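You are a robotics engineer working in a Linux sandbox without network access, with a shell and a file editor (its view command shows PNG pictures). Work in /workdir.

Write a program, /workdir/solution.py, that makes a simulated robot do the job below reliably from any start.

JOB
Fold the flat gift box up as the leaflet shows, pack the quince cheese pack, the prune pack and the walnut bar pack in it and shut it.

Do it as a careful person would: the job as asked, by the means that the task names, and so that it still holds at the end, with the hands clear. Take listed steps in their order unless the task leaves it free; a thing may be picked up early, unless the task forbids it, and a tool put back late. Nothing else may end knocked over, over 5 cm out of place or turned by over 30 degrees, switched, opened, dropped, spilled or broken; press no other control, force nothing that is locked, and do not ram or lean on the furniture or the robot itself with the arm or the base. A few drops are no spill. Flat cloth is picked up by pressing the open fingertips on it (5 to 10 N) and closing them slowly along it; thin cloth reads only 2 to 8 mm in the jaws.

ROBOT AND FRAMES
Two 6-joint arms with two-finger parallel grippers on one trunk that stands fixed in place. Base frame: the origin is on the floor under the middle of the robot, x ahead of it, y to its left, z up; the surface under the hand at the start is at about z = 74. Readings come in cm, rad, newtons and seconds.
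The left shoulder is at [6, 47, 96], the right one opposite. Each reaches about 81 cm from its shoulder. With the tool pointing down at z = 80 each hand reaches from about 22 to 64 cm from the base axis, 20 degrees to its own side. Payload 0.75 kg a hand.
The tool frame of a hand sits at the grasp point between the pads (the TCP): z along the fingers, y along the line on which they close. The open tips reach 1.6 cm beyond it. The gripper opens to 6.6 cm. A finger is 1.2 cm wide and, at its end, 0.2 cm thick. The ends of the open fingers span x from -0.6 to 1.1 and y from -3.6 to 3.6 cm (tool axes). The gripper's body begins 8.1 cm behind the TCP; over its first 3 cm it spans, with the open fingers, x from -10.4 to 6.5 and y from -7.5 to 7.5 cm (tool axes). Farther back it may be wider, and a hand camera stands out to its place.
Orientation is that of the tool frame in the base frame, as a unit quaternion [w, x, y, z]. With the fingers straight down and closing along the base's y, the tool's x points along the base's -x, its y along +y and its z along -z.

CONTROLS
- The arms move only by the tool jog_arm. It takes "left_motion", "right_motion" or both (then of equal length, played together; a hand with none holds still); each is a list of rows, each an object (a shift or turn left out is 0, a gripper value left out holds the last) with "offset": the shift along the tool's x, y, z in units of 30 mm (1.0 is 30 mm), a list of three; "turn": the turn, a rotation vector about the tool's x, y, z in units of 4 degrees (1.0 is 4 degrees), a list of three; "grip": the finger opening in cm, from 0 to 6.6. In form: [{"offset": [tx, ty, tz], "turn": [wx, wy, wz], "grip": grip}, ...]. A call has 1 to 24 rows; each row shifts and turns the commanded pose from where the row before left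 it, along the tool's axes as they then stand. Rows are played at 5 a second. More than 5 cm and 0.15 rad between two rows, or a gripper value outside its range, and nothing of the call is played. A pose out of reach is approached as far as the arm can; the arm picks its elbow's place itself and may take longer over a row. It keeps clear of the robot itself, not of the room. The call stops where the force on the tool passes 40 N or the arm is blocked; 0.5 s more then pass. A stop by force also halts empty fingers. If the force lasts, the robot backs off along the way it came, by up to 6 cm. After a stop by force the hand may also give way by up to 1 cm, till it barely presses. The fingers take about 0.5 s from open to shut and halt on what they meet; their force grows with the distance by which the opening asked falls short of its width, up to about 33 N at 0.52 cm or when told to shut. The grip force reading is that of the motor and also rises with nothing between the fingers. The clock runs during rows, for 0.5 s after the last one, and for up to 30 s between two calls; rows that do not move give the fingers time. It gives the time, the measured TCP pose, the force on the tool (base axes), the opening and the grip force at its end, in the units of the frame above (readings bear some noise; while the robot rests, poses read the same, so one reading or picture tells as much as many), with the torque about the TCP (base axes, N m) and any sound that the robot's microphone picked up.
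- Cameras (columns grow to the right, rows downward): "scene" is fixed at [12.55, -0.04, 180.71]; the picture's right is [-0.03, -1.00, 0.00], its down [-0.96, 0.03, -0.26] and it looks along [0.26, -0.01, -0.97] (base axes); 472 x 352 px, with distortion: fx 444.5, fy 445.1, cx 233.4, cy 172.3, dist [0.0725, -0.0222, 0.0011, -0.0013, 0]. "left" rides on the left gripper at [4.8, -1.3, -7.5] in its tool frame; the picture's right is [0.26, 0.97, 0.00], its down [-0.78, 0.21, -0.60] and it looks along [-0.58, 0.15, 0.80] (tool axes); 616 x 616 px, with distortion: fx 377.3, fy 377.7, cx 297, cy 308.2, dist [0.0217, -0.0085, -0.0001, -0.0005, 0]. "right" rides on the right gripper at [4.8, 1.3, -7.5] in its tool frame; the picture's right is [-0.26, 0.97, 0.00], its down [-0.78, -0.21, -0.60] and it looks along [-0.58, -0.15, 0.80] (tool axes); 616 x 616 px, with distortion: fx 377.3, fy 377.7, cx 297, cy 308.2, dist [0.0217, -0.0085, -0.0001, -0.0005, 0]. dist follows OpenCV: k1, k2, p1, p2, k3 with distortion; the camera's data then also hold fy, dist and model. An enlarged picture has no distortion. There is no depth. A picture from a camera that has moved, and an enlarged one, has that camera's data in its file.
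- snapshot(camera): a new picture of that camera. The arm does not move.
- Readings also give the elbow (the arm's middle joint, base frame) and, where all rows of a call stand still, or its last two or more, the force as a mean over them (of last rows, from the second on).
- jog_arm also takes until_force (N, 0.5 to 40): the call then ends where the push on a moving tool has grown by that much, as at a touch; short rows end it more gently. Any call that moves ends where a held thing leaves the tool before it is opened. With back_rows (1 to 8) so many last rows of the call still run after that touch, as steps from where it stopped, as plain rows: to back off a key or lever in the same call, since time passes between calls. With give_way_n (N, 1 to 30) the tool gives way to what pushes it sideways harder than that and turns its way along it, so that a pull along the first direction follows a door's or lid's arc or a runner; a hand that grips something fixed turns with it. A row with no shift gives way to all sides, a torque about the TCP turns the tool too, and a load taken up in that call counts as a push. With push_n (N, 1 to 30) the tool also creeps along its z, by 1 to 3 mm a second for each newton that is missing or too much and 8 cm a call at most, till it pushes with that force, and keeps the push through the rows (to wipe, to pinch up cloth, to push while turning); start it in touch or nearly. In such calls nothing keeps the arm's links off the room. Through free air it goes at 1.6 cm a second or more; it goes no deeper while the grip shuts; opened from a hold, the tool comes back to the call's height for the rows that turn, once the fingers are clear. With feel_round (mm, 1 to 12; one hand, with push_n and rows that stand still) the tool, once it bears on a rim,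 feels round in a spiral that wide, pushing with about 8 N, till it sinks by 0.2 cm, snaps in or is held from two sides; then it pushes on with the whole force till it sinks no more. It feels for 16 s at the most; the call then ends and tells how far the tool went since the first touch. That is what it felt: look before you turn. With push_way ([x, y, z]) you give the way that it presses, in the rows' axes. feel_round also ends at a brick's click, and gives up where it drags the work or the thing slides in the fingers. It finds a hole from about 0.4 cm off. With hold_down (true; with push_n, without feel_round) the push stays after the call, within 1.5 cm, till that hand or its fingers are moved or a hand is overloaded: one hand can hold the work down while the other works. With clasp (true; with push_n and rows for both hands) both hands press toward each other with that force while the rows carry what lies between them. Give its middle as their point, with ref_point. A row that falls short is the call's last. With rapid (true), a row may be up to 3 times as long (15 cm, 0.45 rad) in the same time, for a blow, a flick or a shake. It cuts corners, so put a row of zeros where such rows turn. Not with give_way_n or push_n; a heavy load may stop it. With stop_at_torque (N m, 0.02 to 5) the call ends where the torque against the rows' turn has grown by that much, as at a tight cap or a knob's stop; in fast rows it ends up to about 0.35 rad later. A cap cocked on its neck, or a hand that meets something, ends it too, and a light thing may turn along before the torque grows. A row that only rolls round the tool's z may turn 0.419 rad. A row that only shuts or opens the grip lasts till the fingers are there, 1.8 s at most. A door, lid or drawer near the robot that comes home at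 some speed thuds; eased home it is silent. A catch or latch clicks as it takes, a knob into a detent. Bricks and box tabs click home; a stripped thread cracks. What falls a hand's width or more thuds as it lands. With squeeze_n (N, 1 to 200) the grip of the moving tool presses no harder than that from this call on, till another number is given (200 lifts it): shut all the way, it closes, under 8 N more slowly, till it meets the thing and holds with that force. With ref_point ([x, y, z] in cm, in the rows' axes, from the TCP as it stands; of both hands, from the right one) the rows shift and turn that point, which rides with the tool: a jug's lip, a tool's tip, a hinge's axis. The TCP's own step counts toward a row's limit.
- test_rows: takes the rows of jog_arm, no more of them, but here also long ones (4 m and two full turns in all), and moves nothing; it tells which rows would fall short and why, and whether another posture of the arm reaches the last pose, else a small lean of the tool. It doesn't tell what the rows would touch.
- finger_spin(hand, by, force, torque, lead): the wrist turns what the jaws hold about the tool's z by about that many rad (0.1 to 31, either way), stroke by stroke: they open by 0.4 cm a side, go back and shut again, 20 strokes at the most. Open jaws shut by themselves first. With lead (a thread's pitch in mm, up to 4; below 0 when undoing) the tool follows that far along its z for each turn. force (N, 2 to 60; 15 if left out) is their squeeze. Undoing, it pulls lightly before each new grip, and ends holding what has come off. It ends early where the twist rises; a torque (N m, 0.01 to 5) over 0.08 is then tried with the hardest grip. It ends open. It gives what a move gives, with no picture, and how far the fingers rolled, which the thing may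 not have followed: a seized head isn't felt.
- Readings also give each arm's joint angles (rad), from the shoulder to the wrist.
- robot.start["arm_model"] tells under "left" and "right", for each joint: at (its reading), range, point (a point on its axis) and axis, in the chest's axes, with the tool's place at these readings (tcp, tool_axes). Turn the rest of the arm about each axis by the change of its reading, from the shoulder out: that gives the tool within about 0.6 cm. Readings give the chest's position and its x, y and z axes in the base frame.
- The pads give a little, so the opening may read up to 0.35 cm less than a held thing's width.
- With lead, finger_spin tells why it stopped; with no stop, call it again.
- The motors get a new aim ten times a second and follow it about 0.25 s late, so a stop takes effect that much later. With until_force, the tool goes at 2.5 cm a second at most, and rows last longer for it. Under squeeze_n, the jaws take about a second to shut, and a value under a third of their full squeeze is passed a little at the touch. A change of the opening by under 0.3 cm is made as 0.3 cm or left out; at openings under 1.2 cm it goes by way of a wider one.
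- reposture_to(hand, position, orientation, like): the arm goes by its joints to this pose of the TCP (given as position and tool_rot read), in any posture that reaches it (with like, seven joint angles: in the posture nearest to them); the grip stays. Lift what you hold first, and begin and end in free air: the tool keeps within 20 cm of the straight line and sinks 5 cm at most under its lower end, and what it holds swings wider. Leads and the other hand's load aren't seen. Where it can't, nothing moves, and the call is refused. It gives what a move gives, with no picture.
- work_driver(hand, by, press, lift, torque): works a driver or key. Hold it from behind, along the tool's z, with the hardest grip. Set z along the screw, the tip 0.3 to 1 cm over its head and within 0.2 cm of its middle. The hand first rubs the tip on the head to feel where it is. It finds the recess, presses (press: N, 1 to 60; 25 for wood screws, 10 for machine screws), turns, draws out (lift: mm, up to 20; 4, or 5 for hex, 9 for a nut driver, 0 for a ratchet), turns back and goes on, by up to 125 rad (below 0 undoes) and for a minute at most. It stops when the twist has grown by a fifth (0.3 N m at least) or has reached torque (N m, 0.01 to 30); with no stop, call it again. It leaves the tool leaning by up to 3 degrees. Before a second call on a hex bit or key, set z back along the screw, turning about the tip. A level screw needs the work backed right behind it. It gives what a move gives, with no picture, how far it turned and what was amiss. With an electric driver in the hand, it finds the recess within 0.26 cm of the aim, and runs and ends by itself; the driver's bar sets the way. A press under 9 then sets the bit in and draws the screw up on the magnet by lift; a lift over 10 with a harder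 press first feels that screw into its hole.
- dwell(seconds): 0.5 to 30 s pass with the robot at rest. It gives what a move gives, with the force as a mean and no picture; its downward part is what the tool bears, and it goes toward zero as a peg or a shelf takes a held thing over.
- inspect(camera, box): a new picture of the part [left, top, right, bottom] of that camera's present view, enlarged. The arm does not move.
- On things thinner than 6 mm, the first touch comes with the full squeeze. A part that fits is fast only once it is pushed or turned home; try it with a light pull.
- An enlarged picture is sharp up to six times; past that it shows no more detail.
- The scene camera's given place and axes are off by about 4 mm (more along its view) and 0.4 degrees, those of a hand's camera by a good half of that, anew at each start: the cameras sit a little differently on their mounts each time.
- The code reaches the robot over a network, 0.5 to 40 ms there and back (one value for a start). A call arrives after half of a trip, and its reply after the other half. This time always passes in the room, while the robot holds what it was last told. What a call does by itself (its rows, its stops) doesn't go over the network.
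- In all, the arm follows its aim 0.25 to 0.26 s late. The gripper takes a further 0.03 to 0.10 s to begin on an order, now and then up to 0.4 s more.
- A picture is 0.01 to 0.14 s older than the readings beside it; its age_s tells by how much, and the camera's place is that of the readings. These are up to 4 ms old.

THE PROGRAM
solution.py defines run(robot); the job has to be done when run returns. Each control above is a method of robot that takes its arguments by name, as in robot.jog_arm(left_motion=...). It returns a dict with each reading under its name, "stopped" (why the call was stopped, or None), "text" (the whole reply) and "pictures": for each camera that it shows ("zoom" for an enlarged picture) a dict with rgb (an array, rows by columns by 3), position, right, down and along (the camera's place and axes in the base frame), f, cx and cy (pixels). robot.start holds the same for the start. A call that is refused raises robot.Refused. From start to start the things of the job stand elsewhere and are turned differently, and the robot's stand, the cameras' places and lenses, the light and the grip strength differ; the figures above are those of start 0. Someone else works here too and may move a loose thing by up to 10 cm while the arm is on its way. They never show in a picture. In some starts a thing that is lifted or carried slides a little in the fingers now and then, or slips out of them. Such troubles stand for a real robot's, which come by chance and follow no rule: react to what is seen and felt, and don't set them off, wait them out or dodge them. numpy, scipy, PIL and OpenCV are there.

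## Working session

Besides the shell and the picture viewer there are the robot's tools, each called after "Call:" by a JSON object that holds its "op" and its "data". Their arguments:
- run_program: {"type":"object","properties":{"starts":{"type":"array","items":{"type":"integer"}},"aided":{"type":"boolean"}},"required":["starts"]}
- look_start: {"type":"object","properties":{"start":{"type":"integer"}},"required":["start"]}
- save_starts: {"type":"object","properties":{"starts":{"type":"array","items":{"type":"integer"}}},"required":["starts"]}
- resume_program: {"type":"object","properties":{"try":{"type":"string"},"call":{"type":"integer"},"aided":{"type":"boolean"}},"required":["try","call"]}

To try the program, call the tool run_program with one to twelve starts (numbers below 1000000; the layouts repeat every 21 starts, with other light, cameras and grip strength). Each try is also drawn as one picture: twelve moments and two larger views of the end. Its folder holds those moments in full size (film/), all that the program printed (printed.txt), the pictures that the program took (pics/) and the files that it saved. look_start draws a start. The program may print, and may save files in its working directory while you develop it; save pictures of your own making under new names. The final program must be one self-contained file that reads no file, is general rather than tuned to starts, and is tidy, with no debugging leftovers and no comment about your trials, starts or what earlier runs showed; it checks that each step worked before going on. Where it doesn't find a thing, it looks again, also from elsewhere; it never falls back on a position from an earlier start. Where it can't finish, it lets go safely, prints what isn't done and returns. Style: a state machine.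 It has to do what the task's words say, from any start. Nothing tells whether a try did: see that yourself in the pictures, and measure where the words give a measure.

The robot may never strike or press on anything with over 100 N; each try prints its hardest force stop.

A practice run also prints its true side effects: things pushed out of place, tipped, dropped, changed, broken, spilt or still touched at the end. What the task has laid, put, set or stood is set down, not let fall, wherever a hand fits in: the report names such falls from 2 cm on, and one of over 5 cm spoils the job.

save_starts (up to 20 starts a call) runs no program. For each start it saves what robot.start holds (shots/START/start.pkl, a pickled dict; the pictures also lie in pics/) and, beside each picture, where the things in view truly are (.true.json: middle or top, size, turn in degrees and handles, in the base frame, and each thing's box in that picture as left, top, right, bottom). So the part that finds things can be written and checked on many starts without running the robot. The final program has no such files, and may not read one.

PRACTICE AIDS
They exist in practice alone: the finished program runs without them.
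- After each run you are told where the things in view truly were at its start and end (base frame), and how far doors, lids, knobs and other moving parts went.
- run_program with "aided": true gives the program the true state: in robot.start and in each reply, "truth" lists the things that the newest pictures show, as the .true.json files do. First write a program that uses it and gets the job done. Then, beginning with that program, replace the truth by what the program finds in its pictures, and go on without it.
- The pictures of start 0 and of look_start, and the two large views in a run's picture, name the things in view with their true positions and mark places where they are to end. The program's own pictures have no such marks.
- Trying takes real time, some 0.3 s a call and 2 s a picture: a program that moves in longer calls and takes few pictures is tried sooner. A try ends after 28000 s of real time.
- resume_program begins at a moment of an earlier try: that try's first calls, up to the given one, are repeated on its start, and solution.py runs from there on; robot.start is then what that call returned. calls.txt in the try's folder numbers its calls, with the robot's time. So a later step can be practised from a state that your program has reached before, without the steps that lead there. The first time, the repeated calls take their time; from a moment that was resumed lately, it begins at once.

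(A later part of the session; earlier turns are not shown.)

```bash
cd /workdir/dev; cat task.py; cat dbg.py; cat e1.py; cat off.py
```

```text
SIDES, WINGS = ('far', 'near'), ('far_wing', 'near_wing')
EARS = ('far_fe', 'far_be', 'near_fe', 'near_be')
RESTS = [(30, 40, 102), (24, 45, 104), (28, 20, 110), (20, 22, 104), (18, 45, 110)]


class Task(Job):
    """The states: each does a step, checks it and names the next state; a step that fails raises Setback."""

    def orient(self):
        view = View(self.robot.start['pictures']['scene'], 'scene')
        work = np.array([[x, y, TABLE + 2] for x in range(23, 54, 2) for y in range(-44, 38, 2)])
        for h in HANDS:
            def hidden(rest):
                view.screens = silhouette(h, ik(h, np.array(rest, float), DOWN), 6.6)
                return round(view.screened(work).mean(), 2)
            self.rests[h] = min([(x, y * SIDE[h], z) for x, y, z in RESTS], key=hidden)
            self.reposture(h, self.home(h).p, DOWN)
        self.find(range(-90, 91, 2))
        self.room.foot, score = find_leaflet(self.whole, TABLE)
        self.room.top, edge = find_table(self.whole, TABLE)
        self.room.near_edge = max(edge, PLATE_EDGE)
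        log('   room', self.rests, f1(self.room.foot, 0), round(float(score), 2), edge)
        if score < 0.4:
            raise Setback('the leaflet is not in sight')
        self.look([self.overhead(self.corners())])
        return 'calibrate'

    def calibrate(self):
        """Looks at the blank from several postures of each arm, which tells how their readings err."""
        shift = (self.est.box().p - [34, 5, 0]) * [1, 1, 0]
        for h, s in SIDE.items():
            for p, z, yaw in (([33, 4 + 8 * s, 93], [0, -0.2 * s, -1], -70), ([34, 4 + 6 * s, 88], [0.3, -0.7 * s, -1], 20),
                              ([36, 4 + 3 * s, 90], [-0.2, -0.5 * s, -1], -170)):
                aims = [(Aim(p + t * shift, tool(z, rot(UP, s * yaw) @ Y), 6.6),) for t in (1, 0.75, 0.5, 0.25, 0)]
                _, option, _ = self.choose(h, aims, lambda a: [a], enough=2.0, least=0.5)
                if option is not None:
                    self.travel(h, *option)
                    self.look([h])
            self.travel(h, self.home(h))
        self.survey()
        return 'clear'

    def clear(self):
        """Moves aside the packs that lie where the box is to be folded."""
        for name in PACKS:
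            self.locate(name)
        for name in sorted(PACKS, key=lambda name: self.packs[name].p[1]):
            if self.packs[name].corners()[:, 1].max() > CLEAR_Y:
                spot = self.parking(name)
                self.move_pack(name, lambda: spot)
        self.withdraw()
        return 'sides'

    def next_fold(self, names):
        """Of the folds not yet done, the one for which the box stands best."""
        handy = 'near' if self.est.box().p[0] > 37 else 'far'
        return min((name for name in names if name not in self.done), key=lambda name: not name.startswith(handy), default=None)

    def expect(self, name, least):
        if self.angle(name) < least:
            raise Setback(f'the fold "{name}" has sprung back')
        self.done.add(name)

    def sides(self):
        name = self.next_fold(SIDES)
        if name is None:
            return 'ears'
        self.fold_side(name)
        self.expect(name, 76)
        return 'sides'

    def ears(self):
        name = self.next_fold(EARS)
        if name is None:
            return 'front_up'
        self.fold_ear(name)
        self.expect(name, 65)
        return 'ears'

    def front_up(self):
        if self.angle('front') < 25:
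            self.raise_front()
        if self.angle('front') < 25:
            raise Setback('the front wall has sprung back')
        return 'front_top'

    def front_top(self):
        self.crease_top()
        return 'front_roll'

    def front_roll(self):
        if not self.clicks:
            self.roll_front()
        if not self.clicks:
            self.survey(front=(21, 90))
        if self.clicks or self.angle('front') > 84:
            self.est.expect(2, front=90, far=89, near=89, far_fe=90, near_fe=90, top=79, inner=101)
            self.seat_tabs()
            self.survey()
        if not self.clicks or self.angle('front') < 85:
            self.clicks = 0
            self.est.expect(4, top=52, inner=60)
            raise Setback('the tabs have not clicked')
        self.done.add('front')
        self.room.least_y = -6.0
        return 'back_up'

    def back_up(self):
        if self.tries % 2:
            for name in ('far_be', 'near_be'):
                self.fold_ear(name)
        self.raise_back()
        self.expect('back', 24)
        return 'wings_in'

    def wings_in(self):
        for name in WINGS:
            if self.angle(name) < 40:
                self.fold_wing(name)
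                if self.angle(name) < 40:
                    raise Setback('a wing has sprung back')
                return 'wings_in'
        return 'flap_in'

    def flap_in(self):
        if self.angle('flap') < 50:
            self.fold_flap()
        self.expect('flap', 50)
        return 'wings_upright'

    def wings_upright(self):
        name = self.next_fold(WINGS)
        if name is None:
            return 'lid_up'
        self.crease_wing(name)
        self.expect(name, 82)
        return 'wings_upright'

    def lid_up(self):
        self.stand_lid()
        self.expect('back', 28)
        self.seat_tabs()
        return 'pack'

    def pack(self):
        name = next((name for name in PACKS if name not in self.done), None)
        if name is None:
            return 'shut_lid'
        self.locate(name)
        self.move_pack(name, lambda: self.berth(name))
        if not self.packed(name):
            raise Setback(f'the {name} pack does not lie flat in the box')
        self.done.add(name)
        return 'pack'

    def shut_lid(self):
        self.survey()
        self.lower_lid()
        self.tuck_flap()
        if not self.flush():
            raise Setback('the lid does not lie flush')
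        return 'finished'

    def unsure(self, state):
        """The folds that a failed step may have left at any angle, with the angles between which to seek them."""
        name = self.next_fold({'sides': SIDES, 'ears': EARS, 'wings_in': WINGS, 'wings_upright': WINGS}.get(state, ()))
        if state == 'ears' and name:
            return {PANELS[name][0]: (66, 102), name: (-42, 102)}
        if state == 'wings_in':
            return {name: (0, 90) for name in WINGS}
        if name:
            return {name: (0, 105)}
        return {'front_up': {'front': (0, 90)}, 'front_top': {'front': (0, 90), 'top': (0, 60)}, 'front_roll': {'front': (21, 90)},
                'back_up': {'back': (0, 60), 'lid': (-6, 30)},
                'flap_in': {'back': (0, 60), 'flap': (0, 90)}, 'lid_up': {'back': (0, 70), 'lid': (-6, 45)},
                'shut_lid': {'back': (30, 90), 'lid': (6, 92)}}.get(state, {})

    def free(self, h):
        """Takes a hand off whatever it touches."""
        a = Aim(*self.pose(h), self.opening(h))
        if self.carrying and h == 'right' and a.grip > 1.5:
            self.carrying = False
            a = a.moved(UP * (self.floor(a.p[:2]) + TIP + 0.4 - a.p[2]))
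            self.go({h: [a]}, step=1)
        if h in self.holding:
            self.go({h: [self.holding[h]]})
            self.let_go(h)
        elif a.p[2] < TABLE + 6 or box_gap(self.balls(h), self.est.box()) < 4:
            a = a.moved(0, min(6.6, a.grip + 1.5 * (a.grip > 0.05)))
            back = self.backed(a, 5)
            self.go({h: [a, a, back.moved(UP * max(0, 2 + a.p[2] - back.p[2]))]}, squeeze_n=200)

    def let_everything_go(self):
        for h in sorted(HANDS, key=lambda h: h in self.holding):
            for _ in range(2):
                try:
                    self.free(h)
                    break
                except Setback:
                    self.holding.pop(h, None)
        self.carrying, self.est.tilt = False, 0.0

    def recover(self, state):
        self.let_everything_go()
        if state != 'orient':
            self.withdraw()
            for h in HANDS:
                self.reposture(h, self.home(h).p, DOWN)
            self.est.loosen(0.7, 2)
            self.survey(**self.unsure(state))

    def work(self, state='orient'):
        setbacks, troubled = 0, False
        while state != 'finished':
            try:
                if troubled:
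                    self.recover(state)
                self.mark(state)
                state, troubled, self.tries = getattr(self, state)(), False, 0
            except (Setback, ArithmeticError, ValueError) as setback:
                if not isinstance(setback, Setback): log(__import__('traceback').format_exc()[-900:])
                log('SETBACK', state, self.n, setback)
                setbacks, troubled, self.tries = setbacks + 1, True, self.tries + 1
                if self.tries > 6 or setbacks > 24:
                    self.let_everything_go()
                    print(f'Not done: the step "{state}" and all after it, since {setback}.')
                    return
        print('The box is folded, packed and shut.')
import pickle, base64, time
T0 = time.time()
class Dbg(Task):
    def __init__(self, robot):
        self.truth = {}; self.n = 0; self.lines = []
        if 'RESUME' in globals():
            self.robot = robot
            d = pickle.loads(base64.b64decode(RESUME[1]))
            class R: start = d['last']; Refused = robot.Refused
            Job.__init__(self, R); self.robot = robot
            self.est.__dict__.update(d.pop('est')); self.room.__dict__.update(d.pop('room'))
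            for h, a in d.pop('aim').items(): self.aim[h].__dict__.update(a)
            w = d.pop('whole'); self.whole = View(dict(w, rgb=np.zeros(w['shape'], np.uint8)), 'scene'); self.holding = {h: Aim(**{k: v for k, v in a.items() if k != 'folds'}) for h, a in d.pop('holding').items()}
            for n, k in d.pop('packs', {}).items(): self.packs[n] = Pack(n, 0, 0, 0, 0); self.packs[n].__dict__.update(k)
            self.__dict__.update(d); self.resumed = RESUME[0]
        else:
            Job.__init__(self, robot); self.resumed = None
        self.note(robot.start, 'start', {})
    def note(self, r, control, args):
        with open('trace.pkl', 'ab') as f: pickle.dump((self.n, dict(self.sent), {k: v for k, v in r.items() if k != 'pictures'}, {h: (a.p, a.R, a.force) for h, a in self.aim.items()}, control, self.est.x.copy()), f)
        for x in r.get('truth') or []: self.truth[x['name'].replace('flat gift box ', '')] = dict(x, seen=self.n)
        odd = [l for l in r['text'].split('\n') if l and l.split(':')[0] not in r and 'times; it has' not in l]
        if odd: log('  ODD', self.n, odd)
        if r.get('stopped'): log('  STOP', self.n, r['stopped'][:150])
        for key in r:
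            if 'sound' in key or 'heard' in key: log('  SOUND', self.n, r[key])
        if control in ('snapshot', 'inspect'):
            cam = args['camera']; pic = r['pictures'][cam if control == 'snapshot' else 'zoom']
            with open(f'pic{self.n}.pkl', 'wb') as f: pickle.dump(dict(pic, rgb=cv2.imencode('.png', pic['rgb'])[1], cam=cam + ('' if control == 'snapshot' else '_zoom'), est=dict(self.est.__dict__)), f)
    def call(self, control, **args):
        r = Job.call(self, control, **args); self.n += 1; self.note(r, control, args); return r
    def save(self, name, quiet=False):
        d = {k: v for k, v in self.__dict__.items() if k not in ('robot', 'last', 'est', 'aim', 'room', 'resumed', 'whole', 'holding', 'packs')}
        d['packs'] = {n: k.__dict__ for n, k in self.packs.items()}
        d['whole'] = dict(self.whole.pic, rgb=None, shape=self.whole.pic['rgb'].shape); d['holding'] = {h: a.__dict__ for h, a in self.holding.items()}
        d.update(est=self.est.__dict__, room=self.room.__dict__, aim={h: a.__dict__ for h, a in self.aim.items()}, last={k: v for k, v in self.last.items() if k != 'pictures'})
        with open(f'ck_{name}.pkl', 'wb') as f: pickle.dump(d, f)
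        if not quiet: log('CK', name, self.n, 't=%d' % self.last['clock'])
    def mark(self, state):
        log(f'== {state} n={self.n} t={self.last["clock"]:.0f} real={time.time()-T0:.0f}')
        if self.whole is not None and not self.tries: self.save(f'{state}{self.n}', True)
    def true_angles(self): return {SHORT[k]: v['now'] for k, v in self.truth.items() if 'now' in v}
    def fine(self, names=('front', 'top', 'inner')):
        T = self.true_angles(); return '/'.join(str(T.get(n)) for n in names)
    def angs(self, every=False):
        now = {SHORT[k] + ('' if v['seen'] == self.n else '?'): round(v['now']) for k, v in sorted(self.truth.items()) if 'now' in v}
        old = getattr(self, 'shown', {}); self.shown = {k.strip('?'): v for k, v in now.items()}
        return ' '.join(f'{k}={v}' for k, v in now.items() if (every and v) or old.get(k.strip('?'), 0) != v)
    def boxs(self):
        v = self.truth.get('flat gift box')
        if v is None: return ''
        s = f"box={v['centre'][0]},{v['centre'][1]},{v['yaw']:.0f}" + (f" tilt {v['tilt']}" if v['tilt'] else '') + ('' if v['seen'] == self.n else '?')
        old = getattr(self, 'shownbox', ''); self.shownbox = s
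        return '' if s == old else s
    def show(self, tag='', hs=''):
        s = f'[{self.n}] {tag}'; B = self.est.box()
        for h in ([hs] if hs in HANDS else HANDS if hs else []):
            p, R = self.pose(h); a = self.aim[h]
            s += f' {h[0]}:{f1((p+R@a.at-B.p+[0,0,.15])@B.R,1)} e={f1(self.miss(h)@B.R,1)} F={[round(v) for v in self.last[h+"_force"]]} g={self.opening(h)}'
        log(s.replace(', ', ','), self.angs(), self.boxs())
    def seen(self, tag, share, good):
        E = self.est; T = self.true_angles(); v = self.truth.get('flat gift box')
        bad = {n: f'{a:.0f}/{T[n]:.0f}' for n, a in E.box().ang.items() if n in T and abs(a - T[n]) > 3}
        d = f1(np.r_[E.x[:2] - v['centre'][:2], math.degrees(E.x[2]) - v['yaw']]) if v else f1(np.r_[E.x[:2], math.degrees(E.x[2])])
        log(f'[{self.n}] look {tag} {share:.2f} {good:.0f} d={d}'.replace(', ', ','), ('WRONG ' + str(bad).replace("'", '')) if bad else '', self.angs() if T else {n: round(a) for n, a in E.box().ang.items() if abs(a) > 2}, self.boxs())
        if CHEAT:
            for n in bad: E.expect(2, **{n: T[n]})
    def seen_pack(self, name, view, pack, share):
        t = [v for k, v in self.truth.items() if k.startswith(name)]
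        if pack is None: return log(f'[{self.n}] pack {name} {view.cam[0]} NONE')
        d = np.r_[pack.p[:2], math.degrees(pack.yaw)]
        if t: d -= [*t[0]['centre'][:2], t[0]['yaw']]; d[2] = (d[2] + 90) % 180 - 90
        B = self.est.box(); v = self.truth.get('flat gift box'); more = ''
        if t and v and pack.p[2] > TABLE: more = f"true in box {f1((np.array(t[0]['centre']) - v['centre']) @ Rz(math.radians(v['yaw'])))} {(t[0]['yaw'] - v['yaw']) % 180:.0f} tilt {t[0]['tilt']}"
        log(f'[{self.n}] pack {name} {view.cam[0]} {share:.2f} d={f1(d)} {"SIDE" if pack.size[2] > 3 else ""} {more}'.replace(', ', ','))
CHEAT = False
def run(robot):
    b = Dbg(robot)
    b.work(re.sub(r'\d+$', '', b.resumed) if b.resumed else 'orient')
    log('END', b.angs(True), 'real=%d' % (time.time() - T0))
import sys,json,pickle,glob
sys.path.insert(0,'/workdir/dev')
for _f in ('base','kin','model','see','plan','arms','job','task'): exec(open(f'/workdir/dev/{_f}.py').read())
def load(f):
    d=json.load(open(f.replace('.png','.json')))
    for k in ('position','right','down','along','dist'):
        if k in d: d[k]=np.array(d[k],float)
    d['rgb']=cv2.imread(f)[...,::-1].copy(); return d
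def sheet(ims,cols,path='/tmp/a.png',size=None):
    if size: ims=[cv2.resize(i,size,interpolation=cv2.INTER_AREA) for i in ims]
    ims=list(ims)
    while len(ims)%cols: ims.append(ims[0]*0)
    cv2.imwrite(path,np.vstack([np.hstack(ims[i:i+cols]) for i in range(0,len(ims),cols)])[...,::-1])

def rundir(n=None):
    if isinstance(n,str): return '/workdir/runs/'+n
    return sorted(glob.glob('/workdir/runs/*'))[-1] if n is None else glob.glob('/workdir/runs/%03d*'%n)[0]
def trace(n=None):
    out=[]
    with open(rundir(n)+'/trace.pkl','rb') as f:
        while True:
            try:
                t=pickle.load(f)
                if out and 'left_position' not in t[2]: t[2].update({k:v for k,v in out[-1][2].items() if k not in t[2]})
                out.append(t)
            except EOFError: return out

def picn(n,run=None):
    d=pickle.load(open(rundir(run)+f'/pic{n}.pkl','rb')); d['rgb']=cv2.imdecode(d['rgb'],-1); return d
def picns(run=None): return sorted(int(f.split('pic')[-1][:-4]) for f in glob.glob(rundir(run)+'/pic*.pkl'))

def draw(box,w):
    im=w.pic['rgb'].copy(); k,L,u,n,backed=visible_rim(box,w)
    for p,b in zip(u,backed): cv2.circle(im,tuple(np.round(p).astype(int)),1,(0,255,255) if b else (255,0,0),-1)
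    if hasattr(w,'match'):
        k,t,r,wt,bk=w.match
        for p in t[(wt>0)&(np.abs(r)<1.5)]: cv2.circle(im,tuple(np.round(p).astype(int)),1,(0,255,0),-1)
    return im
def truebox(r,box=None):
    T={x['name'].replace('flat gift box ',''):x for x in r['truth']}
    if 'flat gift box' not in T: return box
    c=T['flat gift box']['centre']; b=Box(c[0],c[1],math.radians(T['flat gift box']['yaw']))
    for k,x in T.items():
        if 'now' in x: b.ang[SHORT[k]]=x['now']
    return b

def mkview(n,T,run=None):
    p=picn(n,run); h=p['cam'].split('_')[0]; r=T[n][2]
    if h=='scene': return View(p,h)
    tl=(np.array(r[h+'_position']),qmat(r[h+'_tool_rot'])); q=ik(h,*tl,joints(r,h))
    return View(p,h,q,tl)

exec(open('/workdir/dev/dbg.py').read())
def offjob(run,name):
    global RESUME
    f=sorted(glob.glob(f'/workdir/runs/{run:03d}*/ck_{name}.pkl'))[-1]; RESUME=(name,base64.b64encode(open(f,'rb').read()))
    class R: Refused=ValueError; start=pickle.loads(open(f,'rb').read())['last']
    import os; os.chdir('/tmp')
    return Dbg(R)
def why(h,aims,room,box):
    for a in aims:
        q,e,bey=postures(h,a.p,a.R); B=placed_balls(a.p,a.R,e,hand_balls(6.6 if a.grip is None else a.grip))
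        pl=[plate_gap(B[i:i+1]) for i in range(len(B))]
        print('  ease %.1f plate %.1f(ball %d) leaflet %.1f table %.1f box %.1f'%(ease(q)-3*bey,min(pl)+.3,np.argmin(pl),room.leaflet_gap(B)-.3,(B[FINGERS:,2]-B[FINGERS:,3]).min()-TABLE,box_gap(B[FINGERS:],box.bent(a.folds or {}))+1.2),f1(q,2),f1(a.p))
def grab(b,f):
    got={}
    def stop(*a,**k): got['a']=a; got['k']=k; raise StopIteration
    b.arrange=stop
    try: f(b)
    except StopIteration: pass
    return got['a'],got['k']
```

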